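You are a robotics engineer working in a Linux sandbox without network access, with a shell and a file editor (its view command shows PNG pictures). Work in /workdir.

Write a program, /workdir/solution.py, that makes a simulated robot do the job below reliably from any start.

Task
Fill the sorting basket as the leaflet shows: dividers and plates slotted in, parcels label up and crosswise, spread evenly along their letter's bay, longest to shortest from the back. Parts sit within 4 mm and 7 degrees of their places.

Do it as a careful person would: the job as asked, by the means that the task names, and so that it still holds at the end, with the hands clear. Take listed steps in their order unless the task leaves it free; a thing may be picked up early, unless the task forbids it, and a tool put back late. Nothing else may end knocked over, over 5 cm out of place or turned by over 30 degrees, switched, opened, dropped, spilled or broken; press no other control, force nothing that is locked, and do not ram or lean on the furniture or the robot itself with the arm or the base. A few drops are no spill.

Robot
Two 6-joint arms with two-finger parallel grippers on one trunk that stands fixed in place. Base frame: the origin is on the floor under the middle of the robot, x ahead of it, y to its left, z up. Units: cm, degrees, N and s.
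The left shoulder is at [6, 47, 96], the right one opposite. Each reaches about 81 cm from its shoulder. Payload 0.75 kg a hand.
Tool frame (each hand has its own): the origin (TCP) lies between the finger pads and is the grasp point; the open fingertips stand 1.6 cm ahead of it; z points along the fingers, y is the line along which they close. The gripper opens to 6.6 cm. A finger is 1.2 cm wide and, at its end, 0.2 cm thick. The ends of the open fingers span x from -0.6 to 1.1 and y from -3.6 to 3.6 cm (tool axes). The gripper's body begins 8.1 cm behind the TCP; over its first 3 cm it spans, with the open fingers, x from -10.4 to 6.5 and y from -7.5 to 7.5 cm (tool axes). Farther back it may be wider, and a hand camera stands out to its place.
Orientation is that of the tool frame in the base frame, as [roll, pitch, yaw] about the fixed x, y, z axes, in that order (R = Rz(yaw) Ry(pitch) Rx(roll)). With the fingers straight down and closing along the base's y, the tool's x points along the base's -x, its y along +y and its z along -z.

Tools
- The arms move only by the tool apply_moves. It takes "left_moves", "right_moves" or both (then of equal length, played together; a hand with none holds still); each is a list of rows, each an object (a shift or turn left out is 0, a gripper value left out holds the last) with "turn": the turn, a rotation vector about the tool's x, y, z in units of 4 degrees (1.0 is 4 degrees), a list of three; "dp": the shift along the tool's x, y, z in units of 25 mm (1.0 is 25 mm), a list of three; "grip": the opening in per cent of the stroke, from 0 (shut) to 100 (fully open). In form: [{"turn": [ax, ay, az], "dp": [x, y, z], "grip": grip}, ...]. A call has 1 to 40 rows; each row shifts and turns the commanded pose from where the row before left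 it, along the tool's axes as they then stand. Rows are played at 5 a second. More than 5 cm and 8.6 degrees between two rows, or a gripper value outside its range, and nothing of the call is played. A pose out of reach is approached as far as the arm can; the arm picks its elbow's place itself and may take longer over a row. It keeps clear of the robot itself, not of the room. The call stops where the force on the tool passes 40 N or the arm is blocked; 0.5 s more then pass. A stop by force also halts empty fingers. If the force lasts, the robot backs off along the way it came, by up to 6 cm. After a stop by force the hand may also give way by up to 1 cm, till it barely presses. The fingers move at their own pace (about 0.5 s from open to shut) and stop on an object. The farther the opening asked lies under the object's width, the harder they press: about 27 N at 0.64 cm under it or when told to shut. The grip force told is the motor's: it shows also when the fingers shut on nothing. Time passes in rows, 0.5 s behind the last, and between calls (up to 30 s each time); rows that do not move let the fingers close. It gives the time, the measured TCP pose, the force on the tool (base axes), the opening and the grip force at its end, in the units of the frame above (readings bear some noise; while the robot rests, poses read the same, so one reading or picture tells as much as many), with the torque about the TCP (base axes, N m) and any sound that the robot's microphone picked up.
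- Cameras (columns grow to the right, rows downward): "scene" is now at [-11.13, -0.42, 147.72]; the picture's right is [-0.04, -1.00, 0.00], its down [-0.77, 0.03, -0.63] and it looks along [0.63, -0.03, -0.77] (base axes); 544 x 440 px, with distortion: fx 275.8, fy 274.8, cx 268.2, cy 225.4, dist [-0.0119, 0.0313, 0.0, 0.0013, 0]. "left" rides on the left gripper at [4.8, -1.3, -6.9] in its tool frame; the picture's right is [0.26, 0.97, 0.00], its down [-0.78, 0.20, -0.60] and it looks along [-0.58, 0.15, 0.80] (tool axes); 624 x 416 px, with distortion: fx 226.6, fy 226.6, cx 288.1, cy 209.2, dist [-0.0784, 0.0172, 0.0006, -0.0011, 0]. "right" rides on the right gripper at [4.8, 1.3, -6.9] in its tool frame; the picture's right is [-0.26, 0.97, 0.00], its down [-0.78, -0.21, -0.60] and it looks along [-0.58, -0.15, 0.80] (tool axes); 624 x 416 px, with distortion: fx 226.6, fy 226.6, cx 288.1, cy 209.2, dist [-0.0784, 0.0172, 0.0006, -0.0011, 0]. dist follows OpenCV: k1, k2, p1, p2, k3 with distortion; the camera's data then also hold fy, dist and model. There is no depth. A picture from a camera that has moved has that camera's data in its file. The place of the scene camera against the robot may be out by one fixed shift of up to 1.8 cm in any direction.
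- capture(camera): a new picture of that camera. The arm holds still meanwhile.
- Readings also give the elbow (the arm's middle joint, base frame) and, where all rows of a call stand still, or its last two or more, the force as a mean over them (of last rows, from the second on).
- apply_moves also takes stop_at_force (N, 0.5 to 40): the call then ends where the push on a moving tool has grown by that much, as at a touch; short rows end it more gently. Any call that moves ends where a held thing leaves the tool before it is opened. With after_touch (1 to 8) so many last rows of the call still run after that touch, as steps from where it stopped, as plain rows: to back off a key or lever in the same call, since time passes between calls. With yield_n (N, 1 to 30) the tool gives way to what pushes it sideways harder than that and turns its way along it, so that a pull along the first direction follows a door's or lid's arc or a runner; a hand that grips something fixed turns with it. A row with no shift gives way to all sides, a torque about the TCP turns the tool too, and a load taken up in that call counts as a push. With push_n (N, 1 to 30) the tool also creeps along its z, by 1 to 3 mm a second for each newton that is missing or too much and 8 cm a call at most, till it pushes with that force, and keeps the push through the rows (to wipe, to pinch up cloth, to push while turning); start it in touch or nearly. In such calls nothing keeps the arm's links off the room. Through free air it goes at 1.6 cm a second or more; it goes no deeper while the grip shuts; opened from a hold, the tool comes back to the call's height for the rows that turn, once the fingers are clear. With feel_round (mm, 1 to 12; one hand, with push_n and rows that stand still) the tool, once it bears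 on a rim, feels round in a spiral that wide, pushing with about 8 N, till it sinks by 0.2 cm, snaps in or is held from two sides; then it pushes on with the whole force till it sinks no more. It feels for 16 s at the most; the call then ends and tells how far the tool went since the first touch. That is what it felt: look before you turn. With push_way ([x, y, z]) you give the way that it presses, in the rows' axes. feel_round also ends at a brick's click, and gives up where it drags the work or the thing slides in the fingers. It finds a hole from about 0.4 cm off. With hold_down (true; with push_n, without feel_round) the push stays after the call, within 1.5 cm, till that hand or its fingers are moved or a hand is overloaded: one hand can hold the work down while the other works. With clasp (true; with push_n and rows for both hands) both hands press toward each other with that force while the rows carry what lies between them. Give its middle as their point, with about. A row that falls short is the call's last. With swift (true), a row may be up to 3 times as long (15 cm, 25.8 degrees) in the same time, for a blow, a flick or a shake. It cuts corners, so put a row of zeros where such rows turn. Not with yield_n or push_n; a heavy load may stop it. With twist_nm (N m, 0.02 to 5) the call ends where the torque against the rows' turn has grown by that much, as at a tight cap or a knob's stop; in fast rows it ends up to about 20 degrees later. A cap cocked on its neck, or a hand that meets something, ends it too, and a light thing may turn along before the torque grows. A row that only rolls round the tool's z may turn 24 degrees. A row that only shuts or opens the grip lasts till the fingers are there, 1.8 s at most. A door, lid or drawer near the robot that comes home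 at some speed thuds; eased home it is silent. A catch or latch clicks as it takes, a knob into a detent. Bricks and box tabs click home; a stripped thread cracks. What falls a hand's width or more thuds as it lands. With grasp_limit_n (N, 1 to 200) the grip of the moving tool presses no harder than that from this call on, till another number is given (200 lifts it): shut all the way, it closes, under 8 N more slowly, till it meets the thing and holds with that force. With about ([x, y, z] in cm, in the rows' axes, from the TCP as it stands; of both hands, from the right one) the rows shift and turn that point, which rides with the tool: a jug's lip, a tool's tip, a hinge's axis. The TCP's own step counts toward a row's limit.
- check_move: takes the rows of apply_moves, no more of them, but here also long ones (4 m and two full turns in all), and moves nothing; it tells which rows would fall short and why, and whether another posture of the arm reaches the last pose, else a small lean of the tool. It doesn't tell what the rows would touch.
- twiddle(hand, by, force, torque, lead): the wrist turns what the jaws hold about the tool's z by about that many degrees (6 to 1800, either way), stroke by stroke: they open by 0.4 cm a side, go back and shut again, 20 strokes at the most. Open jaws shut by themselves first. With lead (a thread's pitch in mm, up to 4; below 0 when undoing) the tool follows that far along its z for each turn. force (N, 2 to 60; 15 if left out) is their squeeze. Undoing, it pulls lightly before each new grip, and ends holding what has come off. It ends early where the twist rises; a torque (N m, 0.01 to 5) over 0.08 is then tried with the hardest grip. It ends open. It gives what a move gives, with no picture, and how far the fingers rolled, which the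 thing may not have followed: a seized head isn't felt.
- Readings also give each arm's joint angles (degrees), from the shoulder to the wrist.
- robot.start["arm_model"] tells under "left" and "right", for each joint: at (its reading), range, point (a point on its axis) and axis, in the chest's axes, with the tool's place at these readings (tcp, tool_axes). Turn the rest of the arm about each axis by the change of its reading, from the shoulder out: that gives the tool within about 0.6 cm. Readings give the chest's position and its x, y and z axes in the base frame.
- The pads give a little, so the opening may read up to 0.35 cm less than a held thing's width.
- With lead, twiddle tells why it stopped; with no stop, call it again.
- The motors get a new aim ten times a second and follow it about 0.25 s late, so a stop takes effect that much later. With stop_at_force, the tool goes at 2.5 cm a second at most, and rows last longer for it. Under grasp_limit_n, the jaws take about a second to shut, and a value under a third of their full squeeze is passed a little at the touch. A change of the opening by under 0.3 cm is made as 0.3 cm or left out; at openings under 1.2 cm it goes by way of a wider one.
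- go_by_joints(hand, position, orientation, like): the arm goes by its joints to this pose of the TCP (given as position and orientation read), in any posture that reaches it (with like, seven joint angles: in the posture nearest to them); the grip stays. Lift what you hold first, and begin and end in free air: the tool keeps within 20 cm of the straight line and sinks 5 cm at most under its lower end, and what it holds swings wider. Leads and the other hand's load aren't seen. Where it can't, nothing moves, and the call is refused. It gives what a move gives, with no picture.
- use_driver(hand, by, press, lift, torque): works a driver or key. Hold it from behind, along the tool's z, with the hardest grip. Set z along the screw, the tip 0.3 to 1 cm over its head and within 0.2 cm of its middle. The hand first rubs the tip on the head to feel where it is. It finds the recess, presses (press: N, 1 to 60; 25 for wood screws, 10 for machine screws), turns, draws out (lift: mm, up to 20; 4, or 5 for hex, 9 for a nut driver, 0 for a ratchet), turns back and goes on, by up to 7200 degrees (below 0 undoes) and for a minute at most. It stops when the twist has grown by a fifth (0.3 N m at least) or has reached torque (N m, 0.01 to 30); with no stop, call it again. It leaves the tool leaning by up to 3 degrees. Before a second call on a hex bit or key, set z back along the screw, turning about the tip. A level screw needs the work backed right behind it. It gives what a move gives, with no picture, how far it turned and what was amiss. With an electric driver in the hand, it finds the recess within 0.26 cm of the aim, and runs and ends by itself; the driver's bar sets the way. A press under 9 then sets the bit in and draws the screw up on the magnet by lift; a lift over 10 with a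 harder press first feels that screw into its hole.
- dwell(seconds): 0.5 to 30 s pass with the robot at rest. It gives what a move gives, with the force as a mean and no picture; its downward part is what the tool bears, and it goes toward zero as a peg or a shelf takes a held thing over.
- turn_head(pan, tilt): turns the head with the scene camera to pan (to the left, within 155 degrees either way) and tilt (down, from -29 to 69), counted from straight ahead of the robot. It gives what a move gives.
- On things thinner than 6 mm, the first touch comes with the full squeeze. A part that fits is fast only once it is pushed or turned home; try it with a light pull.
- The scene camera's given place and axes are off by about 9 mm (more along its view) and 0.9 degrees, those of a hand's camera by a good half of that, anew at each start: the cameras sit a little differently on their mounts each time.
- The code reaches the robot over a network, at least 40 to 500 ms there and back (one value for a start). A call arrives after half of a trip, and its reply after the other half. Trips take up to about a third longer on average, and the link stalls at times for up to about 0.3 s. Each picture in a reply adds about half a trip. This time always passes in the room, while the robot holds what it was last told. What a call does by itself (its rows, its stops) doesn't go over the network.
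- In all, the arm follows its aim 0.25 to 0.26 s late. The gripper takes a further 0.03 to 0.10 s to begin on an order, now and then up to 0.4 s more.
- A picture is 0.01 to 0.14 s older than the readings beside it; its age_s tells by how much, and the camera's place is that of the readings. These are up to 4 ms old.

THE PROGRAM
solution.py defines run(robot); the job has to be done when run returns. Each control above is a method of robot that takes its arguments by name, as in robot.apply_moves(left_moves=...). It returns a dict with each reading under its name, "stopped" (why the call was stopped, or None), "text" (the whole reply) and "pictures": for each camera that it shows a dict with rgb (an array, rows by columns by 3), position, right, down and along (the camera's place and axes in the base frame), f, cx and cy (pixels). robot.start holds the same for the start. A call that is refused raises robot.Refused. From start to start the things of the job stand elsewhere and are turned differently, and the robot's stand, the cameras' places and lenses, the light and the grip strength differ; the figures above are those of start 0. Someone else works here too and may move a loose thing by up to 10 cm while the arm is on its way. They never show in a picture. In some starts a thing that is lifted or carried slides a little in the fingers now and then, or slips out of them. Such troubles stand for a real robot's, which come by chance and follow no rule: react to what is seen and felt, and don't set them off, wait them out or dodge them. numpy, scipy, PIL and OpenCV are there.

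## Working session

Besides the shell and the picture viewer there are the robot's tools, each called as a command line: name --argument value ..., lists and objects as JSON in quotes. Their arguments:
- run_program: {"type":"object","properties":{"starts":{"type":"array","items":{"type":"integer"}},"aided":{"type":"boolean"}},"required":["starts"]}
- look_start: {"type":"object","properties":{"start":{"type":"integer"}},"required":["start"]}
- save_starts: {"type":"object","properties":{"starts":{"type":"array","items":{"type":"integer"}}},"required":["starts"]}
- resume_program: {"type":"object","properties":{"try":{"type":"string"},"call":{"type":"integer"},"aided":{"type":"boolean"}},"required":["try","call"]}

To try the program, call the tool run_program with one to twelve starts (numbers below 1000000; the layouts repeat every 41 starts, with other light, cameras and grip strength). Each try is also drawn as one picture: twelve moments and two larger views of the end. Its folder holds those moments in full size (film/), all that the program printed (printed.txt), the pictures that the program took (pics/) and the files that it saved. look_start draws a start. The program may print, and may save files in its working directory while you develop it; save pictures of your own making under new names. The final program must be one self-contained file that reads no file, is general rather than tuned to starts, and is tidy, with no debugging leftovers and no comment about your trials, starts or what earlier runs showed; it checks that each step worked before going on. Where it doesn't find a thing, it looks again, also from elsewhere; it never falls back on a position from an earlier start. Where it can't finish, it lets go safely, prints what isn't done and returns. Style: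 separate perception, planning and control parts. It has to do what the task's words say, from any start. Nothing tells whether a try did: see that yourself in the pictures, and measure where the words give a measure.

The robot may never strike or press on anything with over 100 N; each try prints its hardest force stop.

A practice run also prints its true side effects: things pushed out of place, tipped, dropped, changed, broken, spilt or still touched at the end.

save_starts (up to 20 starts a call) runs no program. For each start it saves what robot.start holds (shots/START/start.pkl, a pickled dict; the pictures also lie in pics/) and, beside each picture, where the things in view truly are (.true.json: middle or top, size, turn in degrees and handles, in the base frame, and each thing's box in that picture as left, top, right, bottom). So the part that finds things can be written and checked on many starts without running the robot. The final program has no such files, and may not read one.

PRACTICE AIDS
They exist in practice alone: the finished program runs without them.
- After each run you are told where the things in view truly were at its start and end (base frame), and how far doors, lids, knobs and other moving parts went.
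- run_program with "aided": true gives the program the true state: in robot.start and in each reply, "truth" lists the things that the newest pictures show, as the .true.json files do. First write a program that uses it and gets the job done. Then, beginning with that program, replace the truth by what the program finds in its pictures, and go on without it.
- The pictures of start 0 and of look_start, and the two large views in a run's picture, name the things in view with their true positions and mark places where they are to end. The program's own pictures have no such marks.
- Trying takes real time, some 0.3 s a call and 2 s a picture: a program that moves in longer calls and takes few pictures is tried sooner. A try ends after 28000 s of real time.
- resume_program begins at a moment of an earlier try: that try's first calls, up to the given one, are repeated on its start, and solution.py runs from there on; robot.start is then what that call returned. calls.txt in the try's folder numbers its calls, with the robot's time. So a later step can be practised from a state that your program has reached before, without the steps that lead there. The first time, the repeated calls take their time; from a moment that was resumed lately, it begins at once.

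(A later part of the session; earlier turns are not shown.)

```bash
cd /workdir && cat dev/lib.py && cat src/40_views.py && cat src/35_world.py
```

```text
import glob,pickle,sys,time
sys.path.insert(0,'/workdir');sys.path.insert(0,'/workdir/dev')
exec(compile(''.join(open(f).read() for f in sorted(glob.glob('/workdir/src/*.py'))),'/workdir/tmp/all.py','exec'))
open('/workdir/tmp/all.py','w').write(''.join(open(f).read() for f in sorted(glob.glob('/workdir/src/*.py'))))
np.set_printoptions(precision=2,suppress=True,linewidth=220)
from mont import mont
from truth import truth
def load(f): return pickle.load(open(f,'rb'))
exec(open('/workdir/dev/aid.py').read())
def views_of(d,tag=None):
    out=[]
    for f in sorted(glob.glob(d+'/v*.pkl')):
        r=load(f);r['n']=int(f[-7:-4])
        if tag is None or r['tag'].startswith(tag): out.append(r)
    return out
def cal_of(r):
    C=Calibration.__new__(Calibration);C.sightings=[];C.baskets=[];C.fingers={}
    C.models={h:ArmModel(h,r['told_mount'][h],e if e.ndim==2 else np.array([e[:6],0*e[:6],0*e[:6],e[6:]])) for h,e in r['errors'].items()}
    return C
def view_of(r,C=None):
    if r['cam']=='scene': return View(r['pic'])
    return (C or cal_of(r)).correct(View(r['pic'],r['cam'],r['opening'][r['cam']]))
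def recal(d):
    """new-style calibration for an old run"""
    A=views_of(d);V=[r for r in A if r['tag']=='cal' and r['cam']!='scene'];last=A[len(V)+1];C=cal_of(last);C.new_basket_place(last['home'])
    for r in V:
        s=sight_floor(view_of(r,C),last['home'],1.5)
        if s and s.lead>4: C.sightings.append((s,0))
    B=C._fit()
    for h in 2*HANDS: B=C.add_fingers(h)
    return C,B
def crop_overlay(v,shapes,centre,half=70,z=4,gain=1.4,lines=()):
    c=np.round(v.project(np.array([centre],float))[0]).astype(int)
    M=np.array([[z,0,(half-c[0])*z],[0,z,(half-c[1])*z]],float)
    im=cv2.warpAffine(v.rgb[...,::-1].copy(),M,(2*half*z,2*half*z),flags=cv2.INTER_CUBIC);im=(255*(im/255.)**(1/gain)).astype(np.uint8)
    for pts,col in shapes:
        p=v.project(outline_samples(v,pts,120)[0])@M[:,:2].T+M[:,2];cv2.polylines(im,[np.round(p).astype(np.int32)],True,col,1,cv2.LINE_AA)
    for pts,col in lines:
        for p in v.project(pts)@M[:,:2].T+M[:,2]: cv2.circle(im,tuple(np.round(p).astype(int)),1,col,-1)
    return im
PART={p.name:p for p in PARTS}
def held_of(r):
    for h in HANDS:
        if r['held'][h]: n,g,w=r['held'][h];return h,PART[n],r['tools'][h]@inverse(g)
def state(r):
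    """view and world as they were at a saved picture"""
    v=view_of(r);w=World(r['home']);w.basket=r['basket'];w.poses={PART[n]:q for n,q in r['poses'].items()};w.stands=r['stands']
    if r['cam']!='scene': v.board_tint=r['tints'].get(r['cam'])
    return v,w
def rec(d,n): return load('/workdir/runs/%s/v%03d.pkl'%(d,n))
def overlay(v,w,gain=1.3,extra=()):
    im=(255*(v.rgb[...,::-1]/255.)**(1/gain)).astype(np.uint8).copy()
    for p,q in list(w.poses.items())+list(extra):
        if (apply(inverse(v.pose),apply(q,shape_of(p)))[:,2]>1).all():
            cv2.polylines(im,[np.round(v.project(outline_samples(v,apply(q,shape_of(p)),120)[0])).astype(np.int32)],True,(0,255,255),1,cv2.LINE_AA)
    return im
def tile(ims,cols,out='/workdir/tmp/m.png',scale=1):
    h=max(i.shape[0] for i in ims);w=max(i.shape[1] for i in ims)
    ims=[np.pad(i,((0,h-i.shape[0]),(0,w-i.shape[1]),(0,0))) for i in ims]+[np.zeros((h,w,3),np.uint8)]*(-len(ims)%cols)
    cv2.imwrite(out,cv2.resize(np.vstack([np.hstack(ims[i:i+cols]) for i in range(0,len(ims),cols)]),None,fx=scale,fy=scale,interpolation=cv2.INTER_AREA))
# ======================================================================================================================
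# Perception: pictures and outlines
# ======================================================================================================================

class View:
    """A picture together with the pose of the camera that took it."""

    def __init__(self, picture, hand=None, opening=0.0):
        self.rgb = np.asarray(picture["rgb"])
        self.focal = np.array([picture["f"], picture.get("fy", picture["f"])])
        self.middle = np.array([picture["cx"], picture["cy"]])
        self.lens = np.asarray(picture.get("dist", np.zeros(5)), float)
        axes = Rotation.from_matrix(np.column_stack([picture["right"], picture["down"], picture["along"]]))
        self.told_pose = self.pose = make_pose(axes.as_matrix(), picture["position"])
        self.hand, self.opening = hand, opening
        self.tool = self.joints = None
        self.board_tint = None  # how the board looks to this camera
        self.free = np.ones(self.rgb.shape[:2], np.uint8)

    def __hash__(self):
        return id(self.rgb)

    def __eq__(self, view):
        """Views of one picture share what is computed from its pixels."""
        return self.rgb is view.rgb

    @property
    def matrix(self):
        return np.array([[self.focal[0], 0, self.middle[0]], [0, self.focal[1], self.middle[1]], [0, 0, 1]])

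    def flatten(self, points):
        """Where points of the room fall in an ideal camera of focal length 1."""
        local = apply(inverse(self.pose), points)
        return local[..., :2] / np.maximum(local[..., 2:], 1e-3)

    def project(self, points):
        x, y = np.moveaxis(np.clip(self.flatten(points), -5, 5), -1, 0)
        k1, k2, p1, p2, k3 = self.lens
        r2 = np.minimum(x * x + y * y, 4.0)
        gain = 1 + r2 * (k1 + r2 * (k2 + r2 * k3))
        bent = np.stack([x * gain + 2 * p1 * x * y + p2 * (r2 + 2 * x * x),
                         y * gain + 2 * p2 * x * y + p1 * (r2 + 2 * y * y)], axis=-1)
        return bent * self.focal + self.middle

    def on_level(self, pixels, z):
        """Where the rays through these pixels meet a level plane."""
        flat = cv2.undistortPointsIter(np.asarray(pixels, float).reshape(-1, 1, 2), self.matrix, self.lens, None, None,
                                       (cv2.TERM_CRITERIA_COUNT, 20, 0))[:, 0]
        rays = np.column_stack([flat, np.ones(len(flat))]) @ self.pose[:3, :3].T
        return self.pose[:3, 3] + rays * ((z - self.pose[2, 3]) / np.minimum(rays[:, 2], -1e-3))[:, None]

    def cover(self, points, margin=0):
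        """The pixels that the hull of these points covers."""
        mask = np.zeros(self.free.shape, np.uint8)
        ahead = points[apply(inverse(self.pose), points)[:, 2] > 0.3]
        if len(ahead) > 2:
            hull = cv2.convexHull(np.round(self.project(ahead) * 8).astype(np.int32))
            cv2.fillConvexPoly(mask, hull, 1, shift=3)
            if margin:
                cv2.polylines(mask, [hull], True, 1, thickness=2 * margin, shift=3)
        return mask

    def mask_fingers(self):
        self.free = self.unmasked().past_fingers(self.tool, self.opening, margin=5).free

    def without(self, pixels):
        view = copy.copy(self)
        view.free = self.free * (pixels == 0)
        return view

    def past_fingers(self, tool, opening, margin):
        """This view without the pixels that the fingers of a tool cover."""
        fingers = np.split(apply(tool, finger_points(opening)), 2)
        return self.without(sum(self.cover(finger, margin) for finger in fingers))

    def unmasked(self):
        view = copy.copy(self)
        view.free = np.ones_like(self.free)
        return view

    def down_to(self, level, relief):
        """This view without the pixels whose rays meet something known before they come down to a level."""
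        height, width = self.free.shape
        ends = self.on_level(np.column_stack(grid(np.arange(1, height, 3), np.arange(1, width, 3))[::-1]), level)
        shares = np.arange(0.05, 13, 0.35)[:, None, None] / max(self.pose[2, 3] - level, 1.0)
        rays = ends + shares.clip(0, 1) * (self.pose[:3, 3] - ends)
        hidden = (relief.at(rays) >= rays[..., 2]).any(axis=0).reshape((height + 1) // 3, -1).astype(np.uint8)
        return self.without(cv2.resize(hidden, (width, height), interpolation=cv2.INTER_NEAREST))


def sample(image, pixels):
    """The values of a one-channel image at these pixels, and 0 outside it."""
    flat = pixels.reshape(-1, 2)
    values = ndimage.map_coordinates(image, (flat[:, 1], flat[:, 0]), order=1, output=np.float32)
    return values.reshape(pixels.shape[:-1])


@functools.lru_cache(maxsize=4)
def smoothed(view, sigma):
    return cv2.GaussianBlur(view.rgb.astype(np.float32), (0, 0), sigma)


def redness(view, sigma=0.8):
    """About 1 on the basket and 0 on everything else."""
    red, green, blue = cv2.split(smoothed(view, sigma))
    return np.clip(((red - green) / (red + green + 8) - 0.12) / 0.16, 0, 1) * (blue < red)


def outline_samples(view, points, count):
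    """Points of the room that lie evenly round the outline of a hull, with the outward directions in the picture."""
    flat = view.flatten(points)
    order = cv2.convexHull((flat * 1000).astype(np.float32), returnPoints=False)[:, 0]
    order = np.r_[order, order[0]]
    along = np.r_[0, np.cumsum(np.linalg.norm(np.diff(flat[order], axis=0), axis=1) + 1e-9)]
    stations = (np.arange(count) + 0.5) / count * along[-1]
    here, ahead = (np.column_stack([np.interp(stations + lead, along, axis) for axis in points[order].T])
                   for lead in (0, along[-1] * 1e-4))
    tangent = unit(view.project(ahead) - view.project(here) + 1e-12)
    return here, np.column_stack([tangent[:, 1], -tangent[:, 0]])


def find_edges(view, evidence, points, reach, count):
    """Looks across a hull's outline for the step in the evidence. Gives points, normals, edge pixels and contrasts."""
    here, normals = outline_samples(view, points, count)
    pixels = view.project(here)
    scale = view.focal[0] / np.linalg.norm(here - view.pose[:3, 3], axis=1)
    offsets = np.maximum(reach * scale, 3.0)[:, None] * np.linspace(-1, 1, 25)
    lines = pixels[:, None] + offsets[..., None] * normals[:, None]
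    seen = sample(view.free, lines) > 0.99
    values = np.where(seen, sample(evidence, lines) - 0.5, 0)
    step = np.argmax(np.cumsum(values, axis=1) - 0.002 * abs(np.arange(25) - 12), axis=1).clip(0, 23)
    rows, inside = np.arange(count), np.arange(25) <= step[:, None]
    before, after = values[rows, step], values[rows, step + 1]
    share = np.clip(before / np.maximum(before - after, 1e-6), 0, 1)
    found = offsets[rows, step] + share * (offsets[:, 1] - offsets[:, 0])
    contrast = np.minimum((values * inside).sum(1) / (step + 1), -(values * ~inside).sum(1) / (24 - step)) * 2
    visible = seen[:, 8:17].all(axis=1)
    contrast = np.where(seen[rows, step] & seen[rows, step + 1] & (step > 0) & (step < 23), contrast.clip(0, 1), 0)
    return here[visible], normals[visible], (pixels + found[:, None] * normals)[visible], contrast[visible]


@dataclass
class Fit:
    pose: np.ndarray
    score: float  # 1 for a perfect match
    seen: float  # the share that is visible


def refine(misfit, pose, doubt, frame, stages):
    """Moves a pose until its misfit is least, stage by stage. Gives the pose and the last gaps and weights.

    The doubt tells how far it may plausibly shift along and turn about the axes of the frame. For a stack of poses the
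    misfit gives the gaps of each, in units beyond which a gap is an outlier, and the weights of the gaps.
    """
    centre = make_pose(frame[:3, :3], pose[:3, 3])
    doubt, change = np.asarray(doubt, float), np.zeros(6)
    nudge = np.diag(np.minimum(1.0, np.repeat([0.02, 0.3], 3) / doubt))

    def moved(vector):
        return centre @ from_vector(vector * doubt) @ inverse(centre) @ pose

    for stage in stages:
        gaps, weights = misfit(np.array([moved(change + vector) for vector in (np.zeros(6), *nudge)]), stage)
        slope, step = (gaps[0] - gaps[1:]).T / np.diag(nudge), np.zeros(6)
        for _ in range(4):
            robust = weights / (1 + (gaps[0] - slope @ step) ** 2)
            step = np.linalg.solve((slope.T * robust) @ slope + np.eye(6), (slope.T * robust) @ gaps[0] - change)
        change = change + step
    return moved(change), gaps[0] - slope @ step, weights


def fit_outline(views, evidences, shape, pose, doubt, reaches=(1.0, 0.6, 0.4, 0.3, 0.3), frame=np.eye(4), count=60,
                lowest=0.0):
    """Moves a convex shape until its outline, from the lowest level up, lies on the evidence's edges in all views."""
    def misfit(poses, reach):
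        gaps, weights = [], []
        for view, evidence in zip(views, evidences):
            found = find_edges(view, evidence, apply(poses[0], shape), reach, count)
            here, normals, edges, contrast = (each[found[0][:, 2] > lowest] for each in found)
            size = np.linalg.norm(here - view.pose[:3, 3], axis=1) / view.focal[0]
            gap = ((edges - view.project(apply(poses @ inverse(poses[0]), here))) * normals).sum(axis=-1) * size
            gaps.append(gap / (0.4 * reach))
            weights.append(contrast * (0.2 * reach) ** 2 / (0.12 ** 2 + size ** 2))
        return np.hstack(gaps), np.concatenate(weights)

    pose, gaps, weights = refine(misfit, pose, doubt, frame, reaches)
    whole = sum((outline_samples(view, apply(pose, shape), count)[0][:, 2] > lowest).sum() for view in views)
    on_edge = (weights > 0) * np.exp(-(gaps * 0.4 * reaches[-1] / 0.2) ** 2)
    return Fit(pose, on_edge.mean() if len(gaps) else 0.0, len(gaps) / max(whole, 1))


class World:
    """What is known of the room: where the basket stands and where each part lies."""

    def __init__(self, basket):
        self.home = self.basket = basket
        self.poses = {}  # of the parts that are at rest
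        self.last_seen = {}  # the points at which parts went missing
        self.stands = []  # each as a pose and half its size
        self.leaflet_side = LEAFLET_SIDE

    @property
    def board(self):
        return self.home @ shift(-BASKET_ON_BOARD, 0, BOARD_TOP - BASKET_FLOOR)

    def target(self, part):
        return self.basket @ part.place

    def in_basket(self, pose):
        return (abs((inverse(self.basket) @ pose)[:2, 3]) < RIM_HALF).all()

    def move_basket(self, basket):
        """The basket has moved with all that is in it."""
        for part, pose in self.poses.items():
            if self.in_basket(pose):
                self.poses[part] = basket @ inverse(self.basket) @ pose
        self.basket = basket

    def forget(self, part):
        self.last_seen[part] = self.poses.pop(part)[:3, 3]

    def settle(self, part, pose):
        """Enters a measured pose. A slot holds a divider or a plate more exactly than pictures can tell."""
        slots = [self.target(each) for each in PARTS if each.kind == part.kind != "parcel"]
        local = inverse(self.basket) @ pose
        if part.kind == "divider" and self.in_basket(pose) and abs(local[0, 0]) > 0.95:  # it is as long as the basket
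            pose = self.basket @ shift(-local[0, 3]) @ local
        holding = (slot for slot in slots if alike(turned_like(pose, slot), slot, 0.45, SLOT_TURN[part.kind]))
        self.poses[part] = next(holding, pose)

    def add_stands(self):
        self.stands = [stand for part, pose in self.poses.items() if is_upright(part, pose)
                       for stand in stands_of(part, pose)]

    def sort_dividers(self):
        """The dividers are alike, so the one that lies farther to the left is taken for the left one."""
        poses = [self.poses.pop(part) for part in DIVIDERS if part in self.poses]
        self.poses.update(zip(DIVIDERS, sorted(poses, key=lambda pose: -pose[1, 3])))

    def with_basket(self, basket):
        """The world as it would be with the basket at another place."""
        world = copy.copy(self)
        world.poses = dict(self.poses)
        world.move_basket(basket)
        return world

    @staticmethod
    def _local(frame, places):
        return np.moveaxis((places[..., :2] - frame[:2, 3]) @ frame[:2, :2], -1, 0)

    def ground(self, places):
        """The height of the table, the board or the basket's floor at these places."""
        height = np.full(places.shape[:-1], TABLE_TOP)
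        for frame, half in ((self.board, BOARD_HALF), (self.basket, FLOOR_HALF)):
            x, y = self._local(frame, places)
            height = np.where((abs(x) < half[0]) & (abs(y) < half[1]), frame[2, 3], height)
        return height

    def on_table(self, places):
        x, y = self._local(self.board, places)
        return (x > TABLE_FRONT) & (abs(y) < TABLE_SIDE) & ((x < LEAFLET_FOOT) | (y < self.leaflet_side))

    def fixtures(self, places):
        """The height of the basket's sides, the leaflet, the robot's own stand and the room's wall, and 0 elsewhere."""
        side = np.nan_to_num(basket_height(*self._local(self.basket, places)))
        x, y = self._local(self.board, places)
        leaflet = np.minimum(TABLE_TOP + (x - LEAFLET_FOOT) * LEAFLET_SLOPE, LEAFLET_TOP)
        shoulder = np.hypot(places[..., 0] - SHOULDER["left"][0], abs(places[..., 1]) - SHOULDER["left"][1])
        return np.max([(side > 0) * (BASKET_FLOOR + side), (x > LEAFLET_FOOT) * (y > self.leaflet_side) * leaflet,
                       (places[..., 0] < PLATFORM_FRONT) * PLATFORM_TOP, (shoulder < 11) * 104.0,
                       (y < RIGHT_WALL) * 250.0], axis=0)

    def is_free(self, point, without=()):
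        return all(box_distance(apply(inverse(pose), [point]), -part.size / 2, part.size / 2) > 0.5
                   for part, pose in self.poses.items() if part not in without)

    def is_vacant(self, slot):
        return all(difference(slot, taken)[0] > 2 for taken in self.poses.values())

    def in_place(self, part, length, angle):
        angle = min(angle, SLOT_TURN[part.kind])
        return part in self.poses and alike(self.poses[part], self.target(part), length, angle)

    def boxes(self, without=None):
        """The board's lip and the parts at rest, each as a pose and half its size."""
        lip = (self.board @ shift(BOARD_HALF[0] - LIP_HALF[0], 0, LIP_HALF[2]), LIP_HALF)
        return [lip] + [(pose, part.size / 2) for part, pose in self.poses.items() if part is not without]


class Relief:
    """The room as a map of heights."""

    CELL, CORNER, CELLS = 0.25, np.array([5.0, -84.0]), np.array([360, 624])

    def __init__(self, world, without=None, more_boxes=(), sink_ground=0.0):
        places = self.CORNER + self.CELL * (np.moveaxis(np.indices(self.CELLS), 0, -1) + 0.5)
        self.heights = np.maximum(world.ground(places) - sink_ground, world.fixtures(places)).astype(np.float32)
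        for pose, half in [*world.boxes(without), *more_boxes]:
            corners = apply(pose, box_corners(half))
            cells = (corners[:, 1::-1] - self.CORNER[::-1]) / self.CELL - 0.5
            top = cv2.fillConvexPoly(np.zeros_like(self.heights), cv2.convexHull(np.round(8 * cells).astype(np.int32)),
                                     float(corners[:, 2].max()), shift=3)
            self.heights = np.maximum(self.heights, top)

    def at(self, points):
        cells = np.clip(((points[..., :2] - self.CORNER) / self.CELL).astype(int), 0, self.CELLS - 1)
        return self.heights[cells[..., 0], cells[..., 1]]
```

```bash
cd /workdir && cat src/63_eyes.py && cat dev/e18.py && cat dev/hooks.py && cat dev/mk.sh
```

```text
# ======================================================================================================================
# Control: where to look
# ======================================================================================================================

class Eyes:
    """Takes the cameras to what has to be seen, and enters what they show in the world."""

    SURVEY = {"left": ((-11, 29), (-11, 41), (1, 41), (1, 29), (13, 29), (13, 41)),
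              "right": ((-11, -28), (-8, -38), (8, -38), (2, -27), (12, -27))}  # on the board

    def __init__(self, rig):
        self.rig = rig
        self.tints = {}
        self.scene_error = np.eye(4)
        self.vouched_for = set()  # parts that have just been seen well

    @property
    def world(self):
        return self.rig.world

    def picture(self, hand):
        view = View(self.rig.robot.capture(camera=hand)["pictures"][hand], hand, self.rig.arms[hand].opening)
        view.board_tint = self.tints.get(hand)
        return self.rig.calibration.correct(view)

    def overview(self):
        return View(self.rig.robot.capture(camera="scene")["pictures"]["scene"])

    def look_at(self, point, hands=HANDS, earlier=(), lowest=0.0):
        """A near and steep picture of a point, from another side than the earlier ones, or None."""
        choices = []
        for hand in hands:
            options = self.rig.viewpoints(hand, point, (22, 26, 31), lowest)
            costs = 0.2 * options.distance + 0.002 * options.tilt ** 2
            for view in earlier:
                costs = costs + 8 * ramp(options.sight @ unit(point - view.pose[:3, 3]), 0.85, 1.0)
            choices.append((costs.min(initial=np.inf) + 3 * self.rig.parked(hand), hand, options, costs))
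        for _, hand, options, costs in sorted(choices, key=lambda choice: choice[0]):
            if self.rig.go_to_view(hand, options, costs):
                return self.picture(hand)
        return None

    # The basket

    def find_basket(self):
        """Finds the basket, and learns from its floor where the hands and their cameras truly are."""
        rig, rough = self.rig, spot_basket(View(self.rig.robot.start["pictures"]["scene"]))
        for pan, tilt in ((0, 50), (15, 45), (-15, 45), (0, 60)):
            if rough is None:
                rig.robot.turn_head(pan=pan, tilt=tilt)
                rough = spot_basket(self.overview())
        if rough is None:
            raise Trouble("the basket is not to be seen")
        rig.world = World(rough)
        rig.park(*HANDS)
        for hand in HANDS:
            rig.open(hand)
        if self.study_floor(7, doubt=5.0, lowest=BASKET_FLOOR + 18) < 4:
            raise Trouble("a hand's camera does not make out the basket's floor")
        for hand in 2 * HANDS:
            basket = rig.calibration.add_fingers(hand)
            if basket is not None:
                self.world.basket = basket
        self.world.home = self.world.basket
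        self.scene_error = self.world.basket @ inverse(rough)

    def study_floor(self, count, doubt, lowest=0.0):
        """Refines the calibration by looks at the basket's floor. Tells how many were good for the worse hand."""
        self.rig.calibration.new_basket_place(self.world.basket)
        return min([self._study_floor(hand, count, doubt, lowest) for hand in sorted(HANDS, key=self.rig.parked)])

    def _study_floor(self, hand, count, doubt, lowest):
        calibration, good = self.rig.calibration, 0
        tried = [sighting.view.joints for sighting, _ in calibration.sightings if sighting.view.hand == hand]
        spots = itertools.cycle(((0, 0), (4, 8), (4, -8), (-4, 6), (-4, -6)))
        for spot in itertools.islice(spots, 2 * count + 2):
            options = self.rig.viewpoints(hand, (self.world.basket @ shift(*spot))[:3, 3], (22, 26, 30, 35), lowest)
            novelty = np.min([np.linalg.norm((options.joints - joints) * [2, 1.5, 1, 1, 1, 0.5], axis=1)
                              for joints in tried] + [np.full(len(options.joints), 90.0)], axis=0)
            costs = 0.3 * options.distance + 0.002 * options.tilt ** 2 - 0.1 * novelty
            if not self.rig.go_to_view(hand, options, costs):
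                continue
            view = self.picture(hand)
            tried.append(view.joints)
            sighting = sight_floor(view, self.world.basket, doubt if good < 3 else 1.5)
            basket = calibration.add(sighting) if sighting and sighting.certain else None
            if basket is not None:
                self.world.move_basket(basket)
                good += 1
                if good == count:
                    break
        return good

    def track_basket(self, view, **options):
        """Corrects the basket's pose from a view. Tells whether the view showed it."""
        basket = sight_basket(view, self.world.basket, **options)
        if basket is not None:
            self.world.move_basket(basket)
        return basket is not None

    def track_basket_by_both(self):
        """Corrects the basket's pose by the mean of what both hands' cameras show."""
        poses = [sight_basket(self.picture(hand), self.world.basket, doubt=0.5, trust=6.0) for hand in HANDS]
        if poses := [pose for pose in poses if pose is not None]:
            self.world.move_basket(levelled(np.mean(poses, axis=0), BASKET_FLOOR))

    def relocate_basket(self):
        """Finds the basket anew, first from afar and then from near by. Gives the last view."""
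        self.rig.park(*HANDS)
        rough, views = spot_basket(self.overview()), []
        if rough is not None and not alike(self.scene_error @ rough, self.world.basket, 2.0, 6.0):
            self.world.move_basket(self.scene_error @ rough)
        for spot in ((0, 0), (-5, 0), (-3, 11), (-3, -11), (4, 11), (4, -11)):
            if view := self.look_at((self.world.basket @ shift(*spot))[:3, 3], earlier=views):
                views.append(view)
                if self.track_basket(view, trust=0.0):
                    return view
        if not (views and self.track_basket(views[0])):
            raise Trouble("the basket's floor is not to be seen")
        return views[0]

    # Parts at rest

    def missing(self):
        held = [held.part for held in self.rig.held.values() if held]
        return [part for part in PARTS if part not in self.world.poses and part not in held]

    def survey(self):
        """Finds the parts on the board on both sides of the basket, and the leaflet behind it."""
        world, zones = self.world, []
        for hand in sorted(HANDS, key=self.rig.parked):
            points = apply(world.board, [(x, y, 3.0) for x, y in self.SURVEY[hand]])
            views = list(filter(None, (self.look_at(point, [hand], lowest=BOARD_TOP + 15) for point in points)))
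            if not views:
                raise Trouble(f"the {hand} hand's camera does not get to see the board")
            self.tints[hand] = board_tint(views, world)
            for view in views:
                view.board_tint = self.tints[hand]
            zones.append(Zone(views, (world.board @ shift(0, 34 * SIDE[hand]))[:3, 3], 26.0))
        self.rig.park(*HANDS)
        world.leaflet_side = leaflet_side(self.overview(), inverse(self.scene_error) @ world.board)
        find_parts(zones, PARTS, world)
        world.add_stands()
        world.sort_dividers()

    def search(self, part, near):
        """Looks for a part round a point, and then all over the table. Tells whether it is found."""
        world = self.world
        if part.kind != "parcel" and world.in_basket(shift(*near)) and world.is_vacant(world.target(part)):
            world.poses[part] = world.target(part)
            self.measure(part)
            if part in world.poses:
                return True
        spots = apply(world.board, np.column_stack(grid((-12, 2, 16, 28), range(-49, 50, 14), (0,))))
        spots = spots[world.on_table(spots)]
        spots = spots[np.argsort(np.linalg.norm((spots - near)[:, :2], axis=1))]
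        return any(self._find_at(part, spot) for spot in (near, *spots))

    def _find_at(self, part, spot):
        spot, views = np.r_[spot[:2], self.world.ground(spot) + 3.0], []
        while len(views) < 3 and (view := self.look_at(spot, earlier=views)):
            views.append(view)
        if views:
            find_parts([Zone(views, spot, 12.0)], self.missing(), self.world)
        if part in self.world.poses:
            self.vouched_for.add(part)
        return part in self.world.poses

    def confirm(self, part, hand):
        """Corrects the pose of the part under a hand. Tells whether it is there, and else takes a better look."""
        view, vouched_for = self.picture(hand), part in self.vouched_for
        self.vouched_for.discard(part)
        if self.world.in_basket(self.world.poses[part]):
            self.track_basket(view)
        pose = refit_resting(view, part, self.world)
        if pose is not None:
            self.world.poses[part] = pose
        elif not vouched_for:
            self.measure(part)
            self.vouched_for |= {part} & self.world.poses.keys()
        return pose is not None or vouched_for

    def measure(self, part, view=None):
        """Measures where a part lies, in a view or in better ones. Forgets it if it is gone. Gives the last view."""
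        world, views = self.world, []
        for looks in range(3):
            if looks or not view:
                view = self.look_at(world.poses[part][:3, 3], earlier=views) or view
                views += [view] if view else []
            if view and (not world.in_basket(world.poses[part]) or self.track_basket(view) or looks == 2):
                pose = refit_resting(view, part, world)
                if pose is not None:
                    world.settle(part, pose)
                    return view
        world.forget(part)
        return view

    # Parts in the hand

    def watch(self, hand):
        """Brings the free hand's camera to see the face, an edge and the foot of a held plate. Tells whether it did."""
        looker, held = other(hand), self.rig.held[hand]
        pose = self.rig.arms[hand].tool @ inverse(held.grip)
        self.rig.open(looker)
        near_corner = (shift(y=2.0 * SIDE[looker]) @ pose @ shift(z=-2.2))[:3, 3]
        options = self.rig.viewpoints(looker, near_corner, (19, 23, 28))
        costs = 0.15 * options.distance + 10 * ((abs(options.sight @ pose[:3, :3]) - 0.57) ** 2).sum(axis=1)
        costs[options.sight[:, 1] * SIDE[looker] > -0.25] = np.inf
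        return self.rig.go_to_view(looker, options, costs + 2.0 * (options.sight[:, 0] < 0))

    def held_pose(self, view, hand, lowest=0.0):
        """Where a view shows the part that a hand holds, or None. A plate has to be seen from the other hand."""
        held, arm = self.rig.held[hand], self.rig.arms[hand]
        pose = arm.tool @ inverse(held.grip)
        if held.part.kind == "parcel":
            return refit_held_parcel(view, held.part, pose, arm.tool)
        if held.part.kind == "plate" and view.hand != hand:
            return refit_held_plate(view, held.part, pose, arm.tool, arm.opening, lowest)
        return None

    def check_grip(self, hand, looker=None):
        """Corrects what is known of how a hand holds its part. Gives the picture."""
        view = self.picture(looker or hand)
        pose = self.held_pose(view, hand)
        if pose is not None:
            self.rig.held[hand].grip = inverse(pose) @ self.rig.arms[hand].tool
        return view


def arm_drops(J,S,heights):
    rig=J.rig;pick=Handler.pick
    def dropping(self,part,reach):
        if not heights.get(part): return pick(self,part,reach)
        pick_draw=Arm.draw_up
        def draw(arm,h):
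            Arm.draw_up=pick_draw;start=arm.tool;H=heights[part].pop(0);ok=pick_draw(arm,min(h,H))
            if H>h+.5: arm.line(shift(-.17*max(H-8,0),0,H)@start,1.5)
            arm.grip(arm.opening+.4);LOG('  DROPPED',part.name,'%.1f'%H)
            arm.line(shift(z=max(13-H,1))@arm.tool,1.5)
            raise Trouble('dropped on purpose')
        Arm.draw_up=draw
        try: return pick(self,part,reach)
        finally: Arm.draw_up=pick_draw
    Handler.pick=dropping
def seed_of(S): return int(abs(S.start['left_position'][0])*1000+abs(S.start['right_position'][1])*77)
def experiment(J,S):
    LIMIT[0]=1500;rng=np.random.default_rng(seed_of(S)+2)
    any(J.attempt(J.prepare) for _ in range(3));w=J.world
    J.attempt(J.bring_basket_near,DIVIDERS)
    def search(s,part,near): return s._find_at(part,near) or s._find_at(part,near+[0,-5,0])
    Eyes.search=search
    arm_drops(J,S,{p:[rng.uniform(4,13)] for p in DIVIDERS})
    for p in DIVIDERS:
        for _ in range(3):
            if p in w.poses: J.attempt(J.step,p)
        S.tag='fallen';near=w.last_seen[p]
        for dx in (0,-7,7):
            vs=[]
            for k in range(2):
                v=J.eyes.look_at(np.r_[near[0]+dx,near[1],79.],earlier=vs)
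                if v: vs.append(v)
        print([t for t in S.last.get('truth',[]) if 'divider' in t['name']])
        J.bring(p);print(p.name,J.is_done(p))
        if not J.is_done(p): break
    J.attempt(J.rig.park,*HANDS)

# ---- dev: logging hooks
_run=run
def hook(cls,name,before=None,after=None):
    f=getattr(cls,name)
    def g(self,*a,**k):
        if before: before(self,*a,**k)
        r=f(self,*a,**k)
        if after: after(self,r,*a,**k)
        return r
    setattr(cls,name,g)
def run(robot):
    S=Spy(robot);J=Job(S);S.rig=rig=J.rig;S.G=None;S.eyes=J.eyes
    def tag(t): S.tag=t
    def stamp(): return 't=%.0f real %.0f call %d v%d'%(S.t,time.time()-T0,S.calls,S.n)
    def rel(p): w=rig.world;return to_vector(inverse(w.target(p))@w.poses[p])[[0,1,2,5]] if p in w.poses else None
    def terr(p,pose):
        if S.G is None or not S.truth: return ''
        return truth_error(S,p,pose)
    def found(s,r):
        if 'sorting basket' in S.truth: S.b0=S.truth['sorting basket']['centre'][:2];S.G=gauge(rig.world.home,S.b0)
        LOG('home',rig.world.home[:2,3],yaw_of(rig.world.home),stamp())
    if 'sorting basket' in S.truth: S.b0=S.truth['sorting basket']['centre'][:2]
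    hook(Eyes,'find_basket',lambda s:tag('cal'),found)
    def surveyed(s,r):
        w=rig.world;LOG('survey',stamp(),'missing',[p.name for p in s.missing()],'leaflet',w.leaflet_side)
        if S.G is not None:
            for p,q in w.poses.items():
                t=truth_for(S,p,q)
                if t and np.linalg.norm((S.G@true_pose(t)-q)[:3,3])>.35: LOG('   ',p.name,truth_error(S,p,q,False))
    hook(Eyes,'survey',lambda s:tag('survey'),surveyed)
    hook(Eyes,'search',lambda s,p,n:(tag('search '+p.name),LOG('  SEARCH',p.name,n,stamp())),lambda s,r,p,n:LOG('  SEARCHED',r and to_vector(rig.world.poses[p]),r and terr(p,rig.world.poses[p]),stamp()))
    def c0(s,p,h): tag('confirm '+p.name);S.old=rig.world.poses[p]
    hook(Eyes,'confirm',c0,lambda s,r,p,h:LOG('  v%d confirm'%(S.n-1),*(('moved %.2f %.0f'%difference(S.old,rig.world.poses[p]),terr(p,rig.world.poses[p])) if p in rig.world.poses else ('GONE',))))
    def g0(s,h,looker=None): tag(('offer ' if looker not in (None,h) else 'grip ')+rig.held[h].part.name);S.old=rig.held[h].grip
    hook(Eyes,'check_grip',g0,lambda s,r,h,looker=None:LOG('  v%d %s'%(S.n-1,'offer' if looker not in (None,h) else 'grip'),'unseen' if S.old is rig.held[h].grip else 'moved %.2f %.0f'%difference(inverse(S.old),inverse(rig.held[h].grip)),terr(rig.held[h].part,rig.arms[h].tool@inverse(rig.held[h].grip))))
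    def m0(s,p,v=None): tag('result '+p.name);S.n0=S.n
    hook(Eyes,'measure',m0,lambda s,r,p,v=None:LOG('  v%d RESULT'%(S.n-1),p.name,'+%d'%(S.n-S.n0),rel(p),terr(p,rig.world.poses[p]) if p in rig.world.poses else ''))
    def t0(s,v=None,**k): S.oldb=rig.world.basket
    def t1(s,r,v,**k):
        d=to_vector(inverse(S.oldb)@rig.world.basket)[[0,1,5]]
        if not r or abs(d[:2]).max()>.15 or S.tag=='slide': LOG('    basket',d if r else 'unseen', rig.world.basket[:2,3]-rig.world.home[:2,3],'%.2f'%yaw_of(inverse(rig.world.home)@rig.world.basket))
    hook(Eyes,'track_basket',t0,t1)
    def t2(s,r): LOG('    both',to_vector(inverse(S.oldb)@rig.world.basket)[[0,1,5]],'at',to_vector(inverse(rig.world.home)@rig.world.basket)[[0,1,5]],'lead',[((tool_pose(h,a.command)-tool_pose(h,a.at_ease))[:3,3]).round(1).tolist() for h,a in rig.arms.items()],[round(a.opening,2) for a in rig.arms.values()])
    hook(Eyes,'track_basket_by_both',t0,t2)
    hook(Handler,'drag',lambda s,p,r:LOG(' drag',describe(r)))
    hook(Eyes,'relocate_basket',lambda s:(tag('relocate'),LOG('  RELOCATE',stamp())))
    hook(Handler,'pick',lambda s,p,r:LOG(' pick',describe(r)))
    hook(Handler,'put',lambda s,r:LOG(' put',describe(r)))
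    hook(Handler,'hand_over',lambda s,g,r:LOG(' pass',describe(r)))
    hook(Handler,'_shut_on',None,lambda s,r,h,p,q,w,o:(not r or abs(w-rig.arms[h].opening)>.3) and LOG('  SHUT' if r else '  MISS',w,rig.arms[h].opening))
    hook(Handler,'slide_basket',lambda s,g,t:(tag('slide'),LOG('slide to',g[:2,3]-rig.world.home[:2,3],stamp())))
    hook(SlotSearch,'failed_at',lambda s,f:LOG('  peck failed',to_vector(f)))
    hook(Arm,'sinks',None,lambda s,r,P,lag:LOG('    sinks',len(P),bool(r),(s.tool-P[-1])[:3,3],'F',np.array(S.reply[s.hand+'_wrist_force']),'w',s.opening))
    hook(Arm,'draw_up',lambda s,h:setattr(S,'c0',S.calls),lambda s,r,h:(S.calls-S.c0>h/1.0+1.5 or not r) and LOG('  DRAW_UP',r,S.calls-S.c0,'calls'))
    hook(Handler,'lay_down',lambda s,h:LOG(' LAY DOWN',stamp()))
    hook(Handler,'_insert',lambda s,r,e,*a:LOG('  tilt',e.tilt))
    def ins(s,r,h,looker,seat): LOG('  seated' if r else '  NOT SEATED',to_vector(inverse(seat)@rig.arms[h].tool@inverse(rig.held[h].final_grip)),looker)
    hook(Handler,'_is_seated',None,ins)
    hook(Eyes,'watch',None,lambda s,r,h:r or LOG('  NO WATCH'))
    def traced(robot,commands,_play=play,**o):
        try: _play(robot,commands,**o)
        finally:
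            with open('trace.txt','a') as t:
                for a,c in commands.items():
                    e=to_vector(tool_pose(a.hand,a.reading))[:3]-to_vector(tool_pose(a.hand,np.array(c[-1])-a.reading+a.at_ease*0+a.reading+a.slack.predict(a.reading)))[:3]
                    print('   ',a.hand,'cmd',np.array(c[-1]).round(1),'read-cmd',(a.reading-c[-1]).round(1),'lag',e,'F',np.array(S.reply[a.hand+'_wrist_force']),'J',S.reply[a.hand+'_joint angles'],file=t)
    globals()['play']=traced
    hook(Job,'bring',lambda s,p:LOG(p.name,stamp()))
    hook(Job,'review',lambda s:LOG('review',stamp()))
    def bo(s): LOG('  TROUBLE',stamp(),traceback.format_exc()[-400:] if 'Trouble' not in traceback.format_exc()[-300:] else '')
    hook(Handler,'back_off',bo)
    def attempt(self,action,*a,_f=Job.attempt):
        def wrapped(*a):
            try: action(*a)
            except Exception as e:
                LOG('  EXC',repr(e)[:300] if isinstance(e,(Trouble,NoWay)) else traceback.format_exc()[-900:]);raise
        return _f(self,wrapped,*a)
    Job.attempt=attempt
    try: experiment(J,S)
    except Exception: LOG(traceback.format_exc()[-2500:])
    LOG('end',stamp(),'drags',sum(J.drags.values()));tag('end');J.eyes.overview()
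#!/bin/bash
cd /workdir; cat src/*.py dev/harness.py dev/aid.py dev/hooks.py dev/$1.py > solution.py; python3 -m py_compile solution.py
```

```bash
cd /workdir && cat dev/aid.py dev/harness.py && cat src/30_kit.py && cat tmp/fd.py
```

```text
# ---- dev: truth helpers
BY_NAME={p.name:p for p in PARTS};BY_NAME.update({'blue letter plate':PLATES[0],'green letter plate':PLATES[2],'yellow letter plate':PLATES[1]})
def true_pose(t):
    if 'divider' in t['name']: return flat_pose(*t['centre'],wrap(t['yaw']+90,180))
    return flat_pose(*t['centre'],t['yaw'])@turn('x',180 if t.get('tilt',0)>135 else 0)
def true_world(things,b=None):
    things=list(things)
    for t in things:
        if t['name']=='sorting basket': b=t['centre'][:2]
    w=World(flat_pose(*b,BASKET_FLOOR,0))
    D=sorted([t for t in things if 'divider' in t['name']],key=lambda t:-t['centre'][1])
    for p,t in list(zip(DIVIDERS,D))+[(BY_NAME[t['name']],t) for t in things if t['name'] in BY_NAME]:
        w.poses[p]=true_pose(t)
        if p.kind!='parcel': w.stands+=stands_of(p,w.poses[p])
    return w
def gauge(home,b): return home@inverse(flat_pose(b[0],b[1],BASKET_FLOOR,0))
def guarded(f):
    def run(robot):
        try: f(robot)
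        except Exception: LOG(traceback.format_exc()[-1500:])
    return run
def seed_world(S,w):
    T=S.truth;b=T['sorting basket']['centre'][:2];S.G=gauge(w.home,b);tw=true_world(T.values(),b)
    w.poses={p:S.G@q for p,q in tw.poses.items()};w.stands=[(S.G@q,h) for q,h in tw.stands]
def truth_for(S,part,near):
    c=[t for t in S.truth.values() if (BY_NAME.get(t['name']) is part) or (part.kind=='divider' and 'divider' in t['name'])]
    if not c: return None
    return min(c,key=lambda t:np.linalg.norm(apply(S.G,[t['centre']])[0]-near[:3,3]))
def truth_error(S,part,pose,fresh=True):
    t=truth_for(S,part,pose)
    if t is None or (fresh and not any(t is x for x in S.last.get('truth',[]))): return 'unseen'
    p=S.G@true_pose(t)
    return 'truth-est %s yaw %.0f tilt %s (est tilt %.0f)'%((p-pose)[:3,3],wrap(yaw_of(p)-yaw_of(pose)),t.get('tilt'),np.degrees(np.arccos(np.clip(pose[2,2],-1,1))))
class TrueEyes:
    def __init__(s,rig,S): s.rig,s.S=rig,S
    def floor(s,v):
        w=s.rig.world;f=sight_floor(v,w.basket,1.5)
        if f is None: return 'no floor'
        B=v.pose@inverse(f.camera);mid=shift(*f.middle);e=to_vector(inverse(w.basket@mid)@B@mid)
        if f.holes>80 and abs(e[:2]).max()<.4: w.move_basket(w.basket@mid@flat_pose(e[0],e[1],0,e[5])@inverse(mid))
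        return 'floor %d lead %.0f %s'%(f.holes,f.lead,e)
    def confirm(s,part,hand):
        s.S.tag='confirm '+part.name;v=s.rig.picture(hand);w=s.rig.world
        p=s.S.G@true_pose(truth_for(s.S,part,w.poses[part]))
        if abs(wrap(yaw_of(p)-yaw_of(w.poses[part])))>150: p=p@turn('z',180)
        w.poses[part]=p;return p
    def check_grip(s,hand):
        h=s.rig.held[hand];s.S.tag='grip '+h.part.name;v=s.rig.picture(hand)
        LOG('  v%d grip'%(s.S.n-1),truth_error(s.S,h.part,v.tool@inverse(h.grip)),s.floor(v))
    def check_offer(s,giver):
        h=s.rig.held[giver];s.S.tag='offer '+h.part.name;v=s.rig.picture(other(giver))
        LOG('  v%d offer'%(s.S.n-1),truth_error(s.S,h.part,s.rig.arms[giver].tool@inverse(h.grip)))
    def result(s,part,hand):
        s.S.tag='result '+part.name;s.rig.open(hand);v=s.rig.picture(hand);f=s.floor(v);w=s.rig.world
        LOG('  v%d RESULT'%(s.S.n-1),truth_error(s.S,part,w.poses[part]),f)
def describe(st):
    if isinstance(st,Handover): return 'handover to %s at %s'%(st.hand,st.pose[:3,3])
    G=st.pose@st.grip
    return '%s axis %s pad %s lean %.0f tip %.0f at %s'%(st.hand,'xyz'[np.argmax(abs(st.grip[:3,1]))],apply(st.grip,[PAD])[0],np.degrees(np.arccos(np.clip(-G[2,2],-1,1))),difference(G,st.tool)[1],st.pose[:3,3])

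# ---- dev harness
import pickle, time, traceback
np.set_printoptions(precision=2,suppress=True,linewidth=220)
T0=time.time();LIMIT=[4200]
def LOG(*a):
    with open('log.txt','a') as f: print(*a,file=f)
DOWN=np.diag([-1.,1,-1,1])
class Spy:
    """records every picture with the truth"""
    def __init__(s,robot): s.r=robot;s.start=robot.start;s.n=0;s.truth={};s.note('',robot.start);s.calls=0;s.tag='';s.rig=None;s.t=0
    def note(s,cam,r):
        for t in r.get('truth',[]):
            k=t['name']
            if 'divider' in k:
                old=[q for q in s.truth if 'divider' in q]
                k=min(old,key=lambda q:np.linalg.norm(np.subtract(s.truth[q]['centre'],t['centre']))) if len(old)==2 else 'divider%d'%len(old)
            s.truth[k]=t
    def __getattr__(s,k):
        f=getattr(s.r,k)
        if k=='Refused': return f
        def g(**a):
            if time.time()-T0>LIMIT[0]: LIMIT[0]=1e9;raise TimeoutError('dev limit')
            s.calls+=1;r=f(**a);s.t=r.get('time_s',s.t)
            if r.get('stopped'): LOG('  STOP',s.calls,r['stopped'])
            if k=='apply_moves':
                s.reply=r
                odd=[l for l in r['text'].split('\n') if not l.startswith(('left_','right_','time_s','chest','head'))]
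                with open('trace.txt','a') as t: print(s.calls,'%.1f'%s.t,s.tag,{q:len(v) if isinstance(v,list) else v for q,v in a.items()},odd,file=t)
            if k=='capture':
                cam=a['camera'];s.note(cam,r);s.last=r;rig=s.rig;d=dict(pic=r['pictures'][cam],cam=cam,truth=r.get('truth'),tag=s.tag,call=s.calls)
                if rig is not None and rig.world is not None:
                    w=rig.world
                    d.update(opening={h:rig.arms[h].opening for h in HANDS},tools={h:rig.arms[h].tool for h in HANDS},errors={h:m.errors for h,m in rig.calibration.models.items()},told_mount={h:m.told_mount for h,m in rig.calibration.models.items()},basket=w.basket,home=w.home,
                        poses={p.name:q for p,q in w.poses.items()},stands=list(w.stands),tints=dict(s.eyes.tints),held={h:v and (v.part.name,v.grip,v.width) for h,v in rig.held.items()})
                pickle.dump(d,open('v%03d.pkl'%s.n,'wb'));s.n+=1
            return r
        return g
# ======================================================================================================================
# Model of the kit
#
# The basket frame lies on the middle of the basket's floor, with x to its back and y to its left. The frame of a part
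# lies in its middle: x along its length, y across it, z up, so that a parcel's letter stands upright toward +y.
# ======================================================================================================================

TABLE_TOP, BOARD_TOP, BASKET_FLOOR = 75.0, 75.8, 76.2
BOARD_HALF, LIP_HALF, BASKET_ON_BOARD = np.array([19.0, 44.0]), np.array([0.4, 44.0, 1.5]), 1.2
LEAFLET_FOOT, LEAFLET_SIDE, LEAFLET_SLOPE, LEAFLET_TOP = 23.0, 8.0, 1.8, 103.0  # from the middle of the board
TABLE_FRONT, TABLE_SIDE, RIGHT_WALL = -20.5, 58.0, -68.5  # from the middle of the board
FLOOR_HALF, RIM_HALF, RIM_TOP = np.array([12.3, 16.3]), np.array([15.7, 19.6]), 10.7
RIM_PINCH, RIM_WIDTH = (-14.9, 9.7), 1.4  # x and z at which the front rim is held, and its width
SLOT_Y, RIB_TOP = 5.57, 5.75
POCKET_X, POCKET_TOP, POCKET_FLOOR = 15.1, 12.4, 10.85
SLOT_DEPTH = {"parcel": 0.0, "plate": POCKET_TOP - POCKET_FLOOR, "divider": RIB_TOP}
SLOT_TURN = {"parcel": 180.0, "plate": 5.0, "divider": 1.0}  # a part that is turned farther has an end out of its slot
BAY_Y = {"A": 11.17, "B": 0.0, "C": -11.17}
HOLE_STEP = np.array([0.78, 0.39])
# The strokes of the letters, for a height of 1.
LETTERS = {"A": [[(-0.38, -0.48), (0, 0.5), (0.4, -0.5)], [(-0.25, -0.18), (0.28, -0.2)]],
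           "B": [[(0.13, 0.03), (0.26, 0.21), (0.18, 0.44), (-0.37, 0.48), (-0.37, -0.47), (0.06, -0.51), (0.3, -0.33),
                  (0.32, -0.15), (0.13, 0.03), (-0.37, 0.04)]],
           "C": [[(0.3, 0.38), (0.07, 0.5), (-0.21, 0.4), (-0.38, 0.1), (-0.28, -0.32), (-0.06, -0.5), (0.17, -0.49),
                  (0.3, -0.39)]]}


@dataclass(eq=False)
class Part:
    name: str
    kind: str
    size: np.ndarray
    place: np.ndarray  # in the basket frame
    letter: str = ""
    letter_height: float = 0.0
    label_skew: float = 0.0


def divider(name, y):
    return Part(name, "divider", np.array([27.2, 0.4, 7.8]), flat_pose(0, y, 3.9, 0))


def plate(letter):
    place = flat_pose(POCKET_X, BAY_Y[letter], POCKET_FLOOR + 2.75, -90)
    return Part(f"plate {letter}", "plate", np.array([4.0, 0.4, 5.5]), place, letter)


def parcel(name, letter, x, size, *label):
    place = flat_pose(x, BAY_Y[letter], size[2] / 2, -90)
    return Part(f"{name} parcel", "parcel", np.array(size), place, letter, *label)


# What the leaflet shows, in the order of its steps.
DIVIDERS = [divider("left divider", SLOT_Y), divider("right divider", -SLOT_Y)]
PLATES = [plate("A"), plate("C"), plate("B")]
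PARCELS = [parcel("thick", "A", 8.68, (8.9, 4.9, 4.0), 2.01, -2.0),
           parcel("flat", "A", 1.68, (7.7, 4.1, 1.9), 1.97, 0.0),
           parcel("tiny", "A", -9.48, (4.7, 2.9, 1.8), 1.52, 1.7),
           parcel("roll", "A", -4.3, (6.5, 3.0, 2.4), 1.57, 0.0),
           parcel("long", "B", 7.9, (9.1, 4.5, 3.0), 2.2, 0.0),
           parcel("short", "B", -0.03, (6.9, 3.9, 2.6), 2.2, 1.0),
           parcel("slim", "B", -7.9, (5.5, 2.9, 2.0), 1.66, 0.0),
           parcel("wide", "C", 7.98, (8.5, 5.3, 2.6), 2.07, -1.1),
           parcel("square", "C", -0.12, (6.1, 4.9, 3.2), 2.11, 0.0),
           parcel("stubby", "C", -8.03, (4.9, 3.3, 2.8), 1.84, 1.1)]
PARTS = DIVIDERS + PLATES + PARCELS


FLIPS = np.array([np.eye(4), turn("z", 180), turn("x", 180), turn("y", 180)])  # a box looks the same after these


def turned_like(pose, model):
    """Of the two ways round in which a divider or a plate looks the same, the one that is nearer to a model."""
    return pose if pose[:3, 0] @ model[:3, 0] > 0 else pose @ FLIPS[1]


def is_upright(part, pose):
    """Whether this is a divider or a plate that stands on its edge."""
    return part.kind != "parcel" and abs(pose[2, 2]) > 0.7


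def is_hole(index):
    """Whether the basket's floor has a hole at these (row, half column) numbers; its middle has a blank patch."""
    row, column = np.moveaxis(index, -1, 0)
    blank = (row >= -2) & (row <= 3) & (column >= -12) & (column <= 14)
    return (abs(row) <= 14) & (abs(column) <= 38) & ((row + column) % 2 == 0) & ~blank


def basket_height(x, y):
    """The height of the basket over its floor at places in its frame, and not a number beside it."""
    corner = 1.5
    beyond = np.hypot(np.maximum(abs(x) - FLOOR_HALF[0] + corner, 0), np.maximum(abs(y) - FLOOR_HALF[1] + corner, 0))
    height = np.interp(beyond - corner, [0, 1.7, 2.0, 3.45], [0, 8.9, RIM_TOP, RIM_TOP], right=np.nan)
    height = np.where((abs(x) < 5.4) & (height > 10), 11.3, height)
    height = np.where((abs(x) > 11.6) & (abs(abs(y) - SLOT_Y) < 0.5), np.maximum(height, RIB_TOP), height)
    pocket = (abs(x - POCKET_X) < 0.6) & (abs(wrap(y, BAY_Y["A"])) < 2.35) & (abs(y) < 15)
    return np.where(pocket, POCKET_TOP, height)


def rounded_outline(half, radius, z):
    """Points round a level rectangle with round corners."""
    angle = np.radians(np.linspace(0, 90, 4))
    quarter = np.column_stack([half[0] - radius + radius * np.cos(angle), half[1] - radius + radius * np.sin(angle)])
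    flat = np.vstack([quarter * signs for signs in ((1, 1), (-1, 1), (-1, -1), (1, -1))])
    return np.column_stack([flat, np.full(len(flat), z)])


BASKET_SHAPE = np.vstack([rounded_outline(RIM_HALF, 4.0, RIM_TOP - 0.2), rounded_outline(FLOOR_HALF + 0.2, 1.5, -0.4)])
# Points on the outer edge of the rim, beside the corners, handles and pockets, each with its outward direction.
RIM_EDGE = np.array([(-15.55, y, 10.45, -1, 0, 0) for y in np.arange(-15, 15.1, 1.25)]
                    + [(15.55, side * y, 10.45, 1, 0, 0) for side in (1, -1) for y in (3.5, 4.5, 5.5, 6.5, 7.5, 15)]
                    + [(end * x, side * 19.33, 10.45, 0, side, 0) for side in (1, -1) for end in (1, -1)
                       for x in (6.5, 7.5, 8.5, 9.5, 10.5, 11.5)])


def shape_of(part):
    """Points whose hull is the part."""
    half = part.size / 2
    if part.kind == "parcel":
        return np.vstack([rounded_outline(half - inset, 0.45 - inset, sign * (half[2] - drop))
                          for inset, drop in ((0.0, 0.45), (0.13, 0.13), (0.4, 0.0)) for sign in (-1, 1)])
    corners = box_corners(half)
    if part.kind == "divider":
        corners[corners[:, 2] < 0, 0] *= 0.915
    return corners


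def label_half(parcel):
    return np.array([min(4.1, parcel.size[0] - 1.85), parcel.size[1] - 0.65]) / 2


def stands_of(part, pose):
    """The wooden blocks that hold a divider or a plate at first, each as a pose and half its size."""
    places, half = ((-8.0, 8.0), (1.5, 1.2, 0.85)) if part.kind == "divider" else ((0.0,), (2.6, 0.8, 0.6))
    return [(levelled(pose, BOARD_TOP + half[2]) @ shift(x), np.array(half)) for x in places]


from lib import *
ims=[]
for d,tag in (('043_start9','search'),('041_start1','search'),('041_start2','search')):
    R=[r for r in views_of('/workdir/runs/'+d,tag) if r['cam']!='scene'][:3]
    for r in R:
        v,w=state(r);print(d,r['n'],r['cam'],[t for t in r['truth'] if 'divider' in t['name'] and t['tilt']>9])
        ims.append(overlay(v,w))
tile(ims,3)
```

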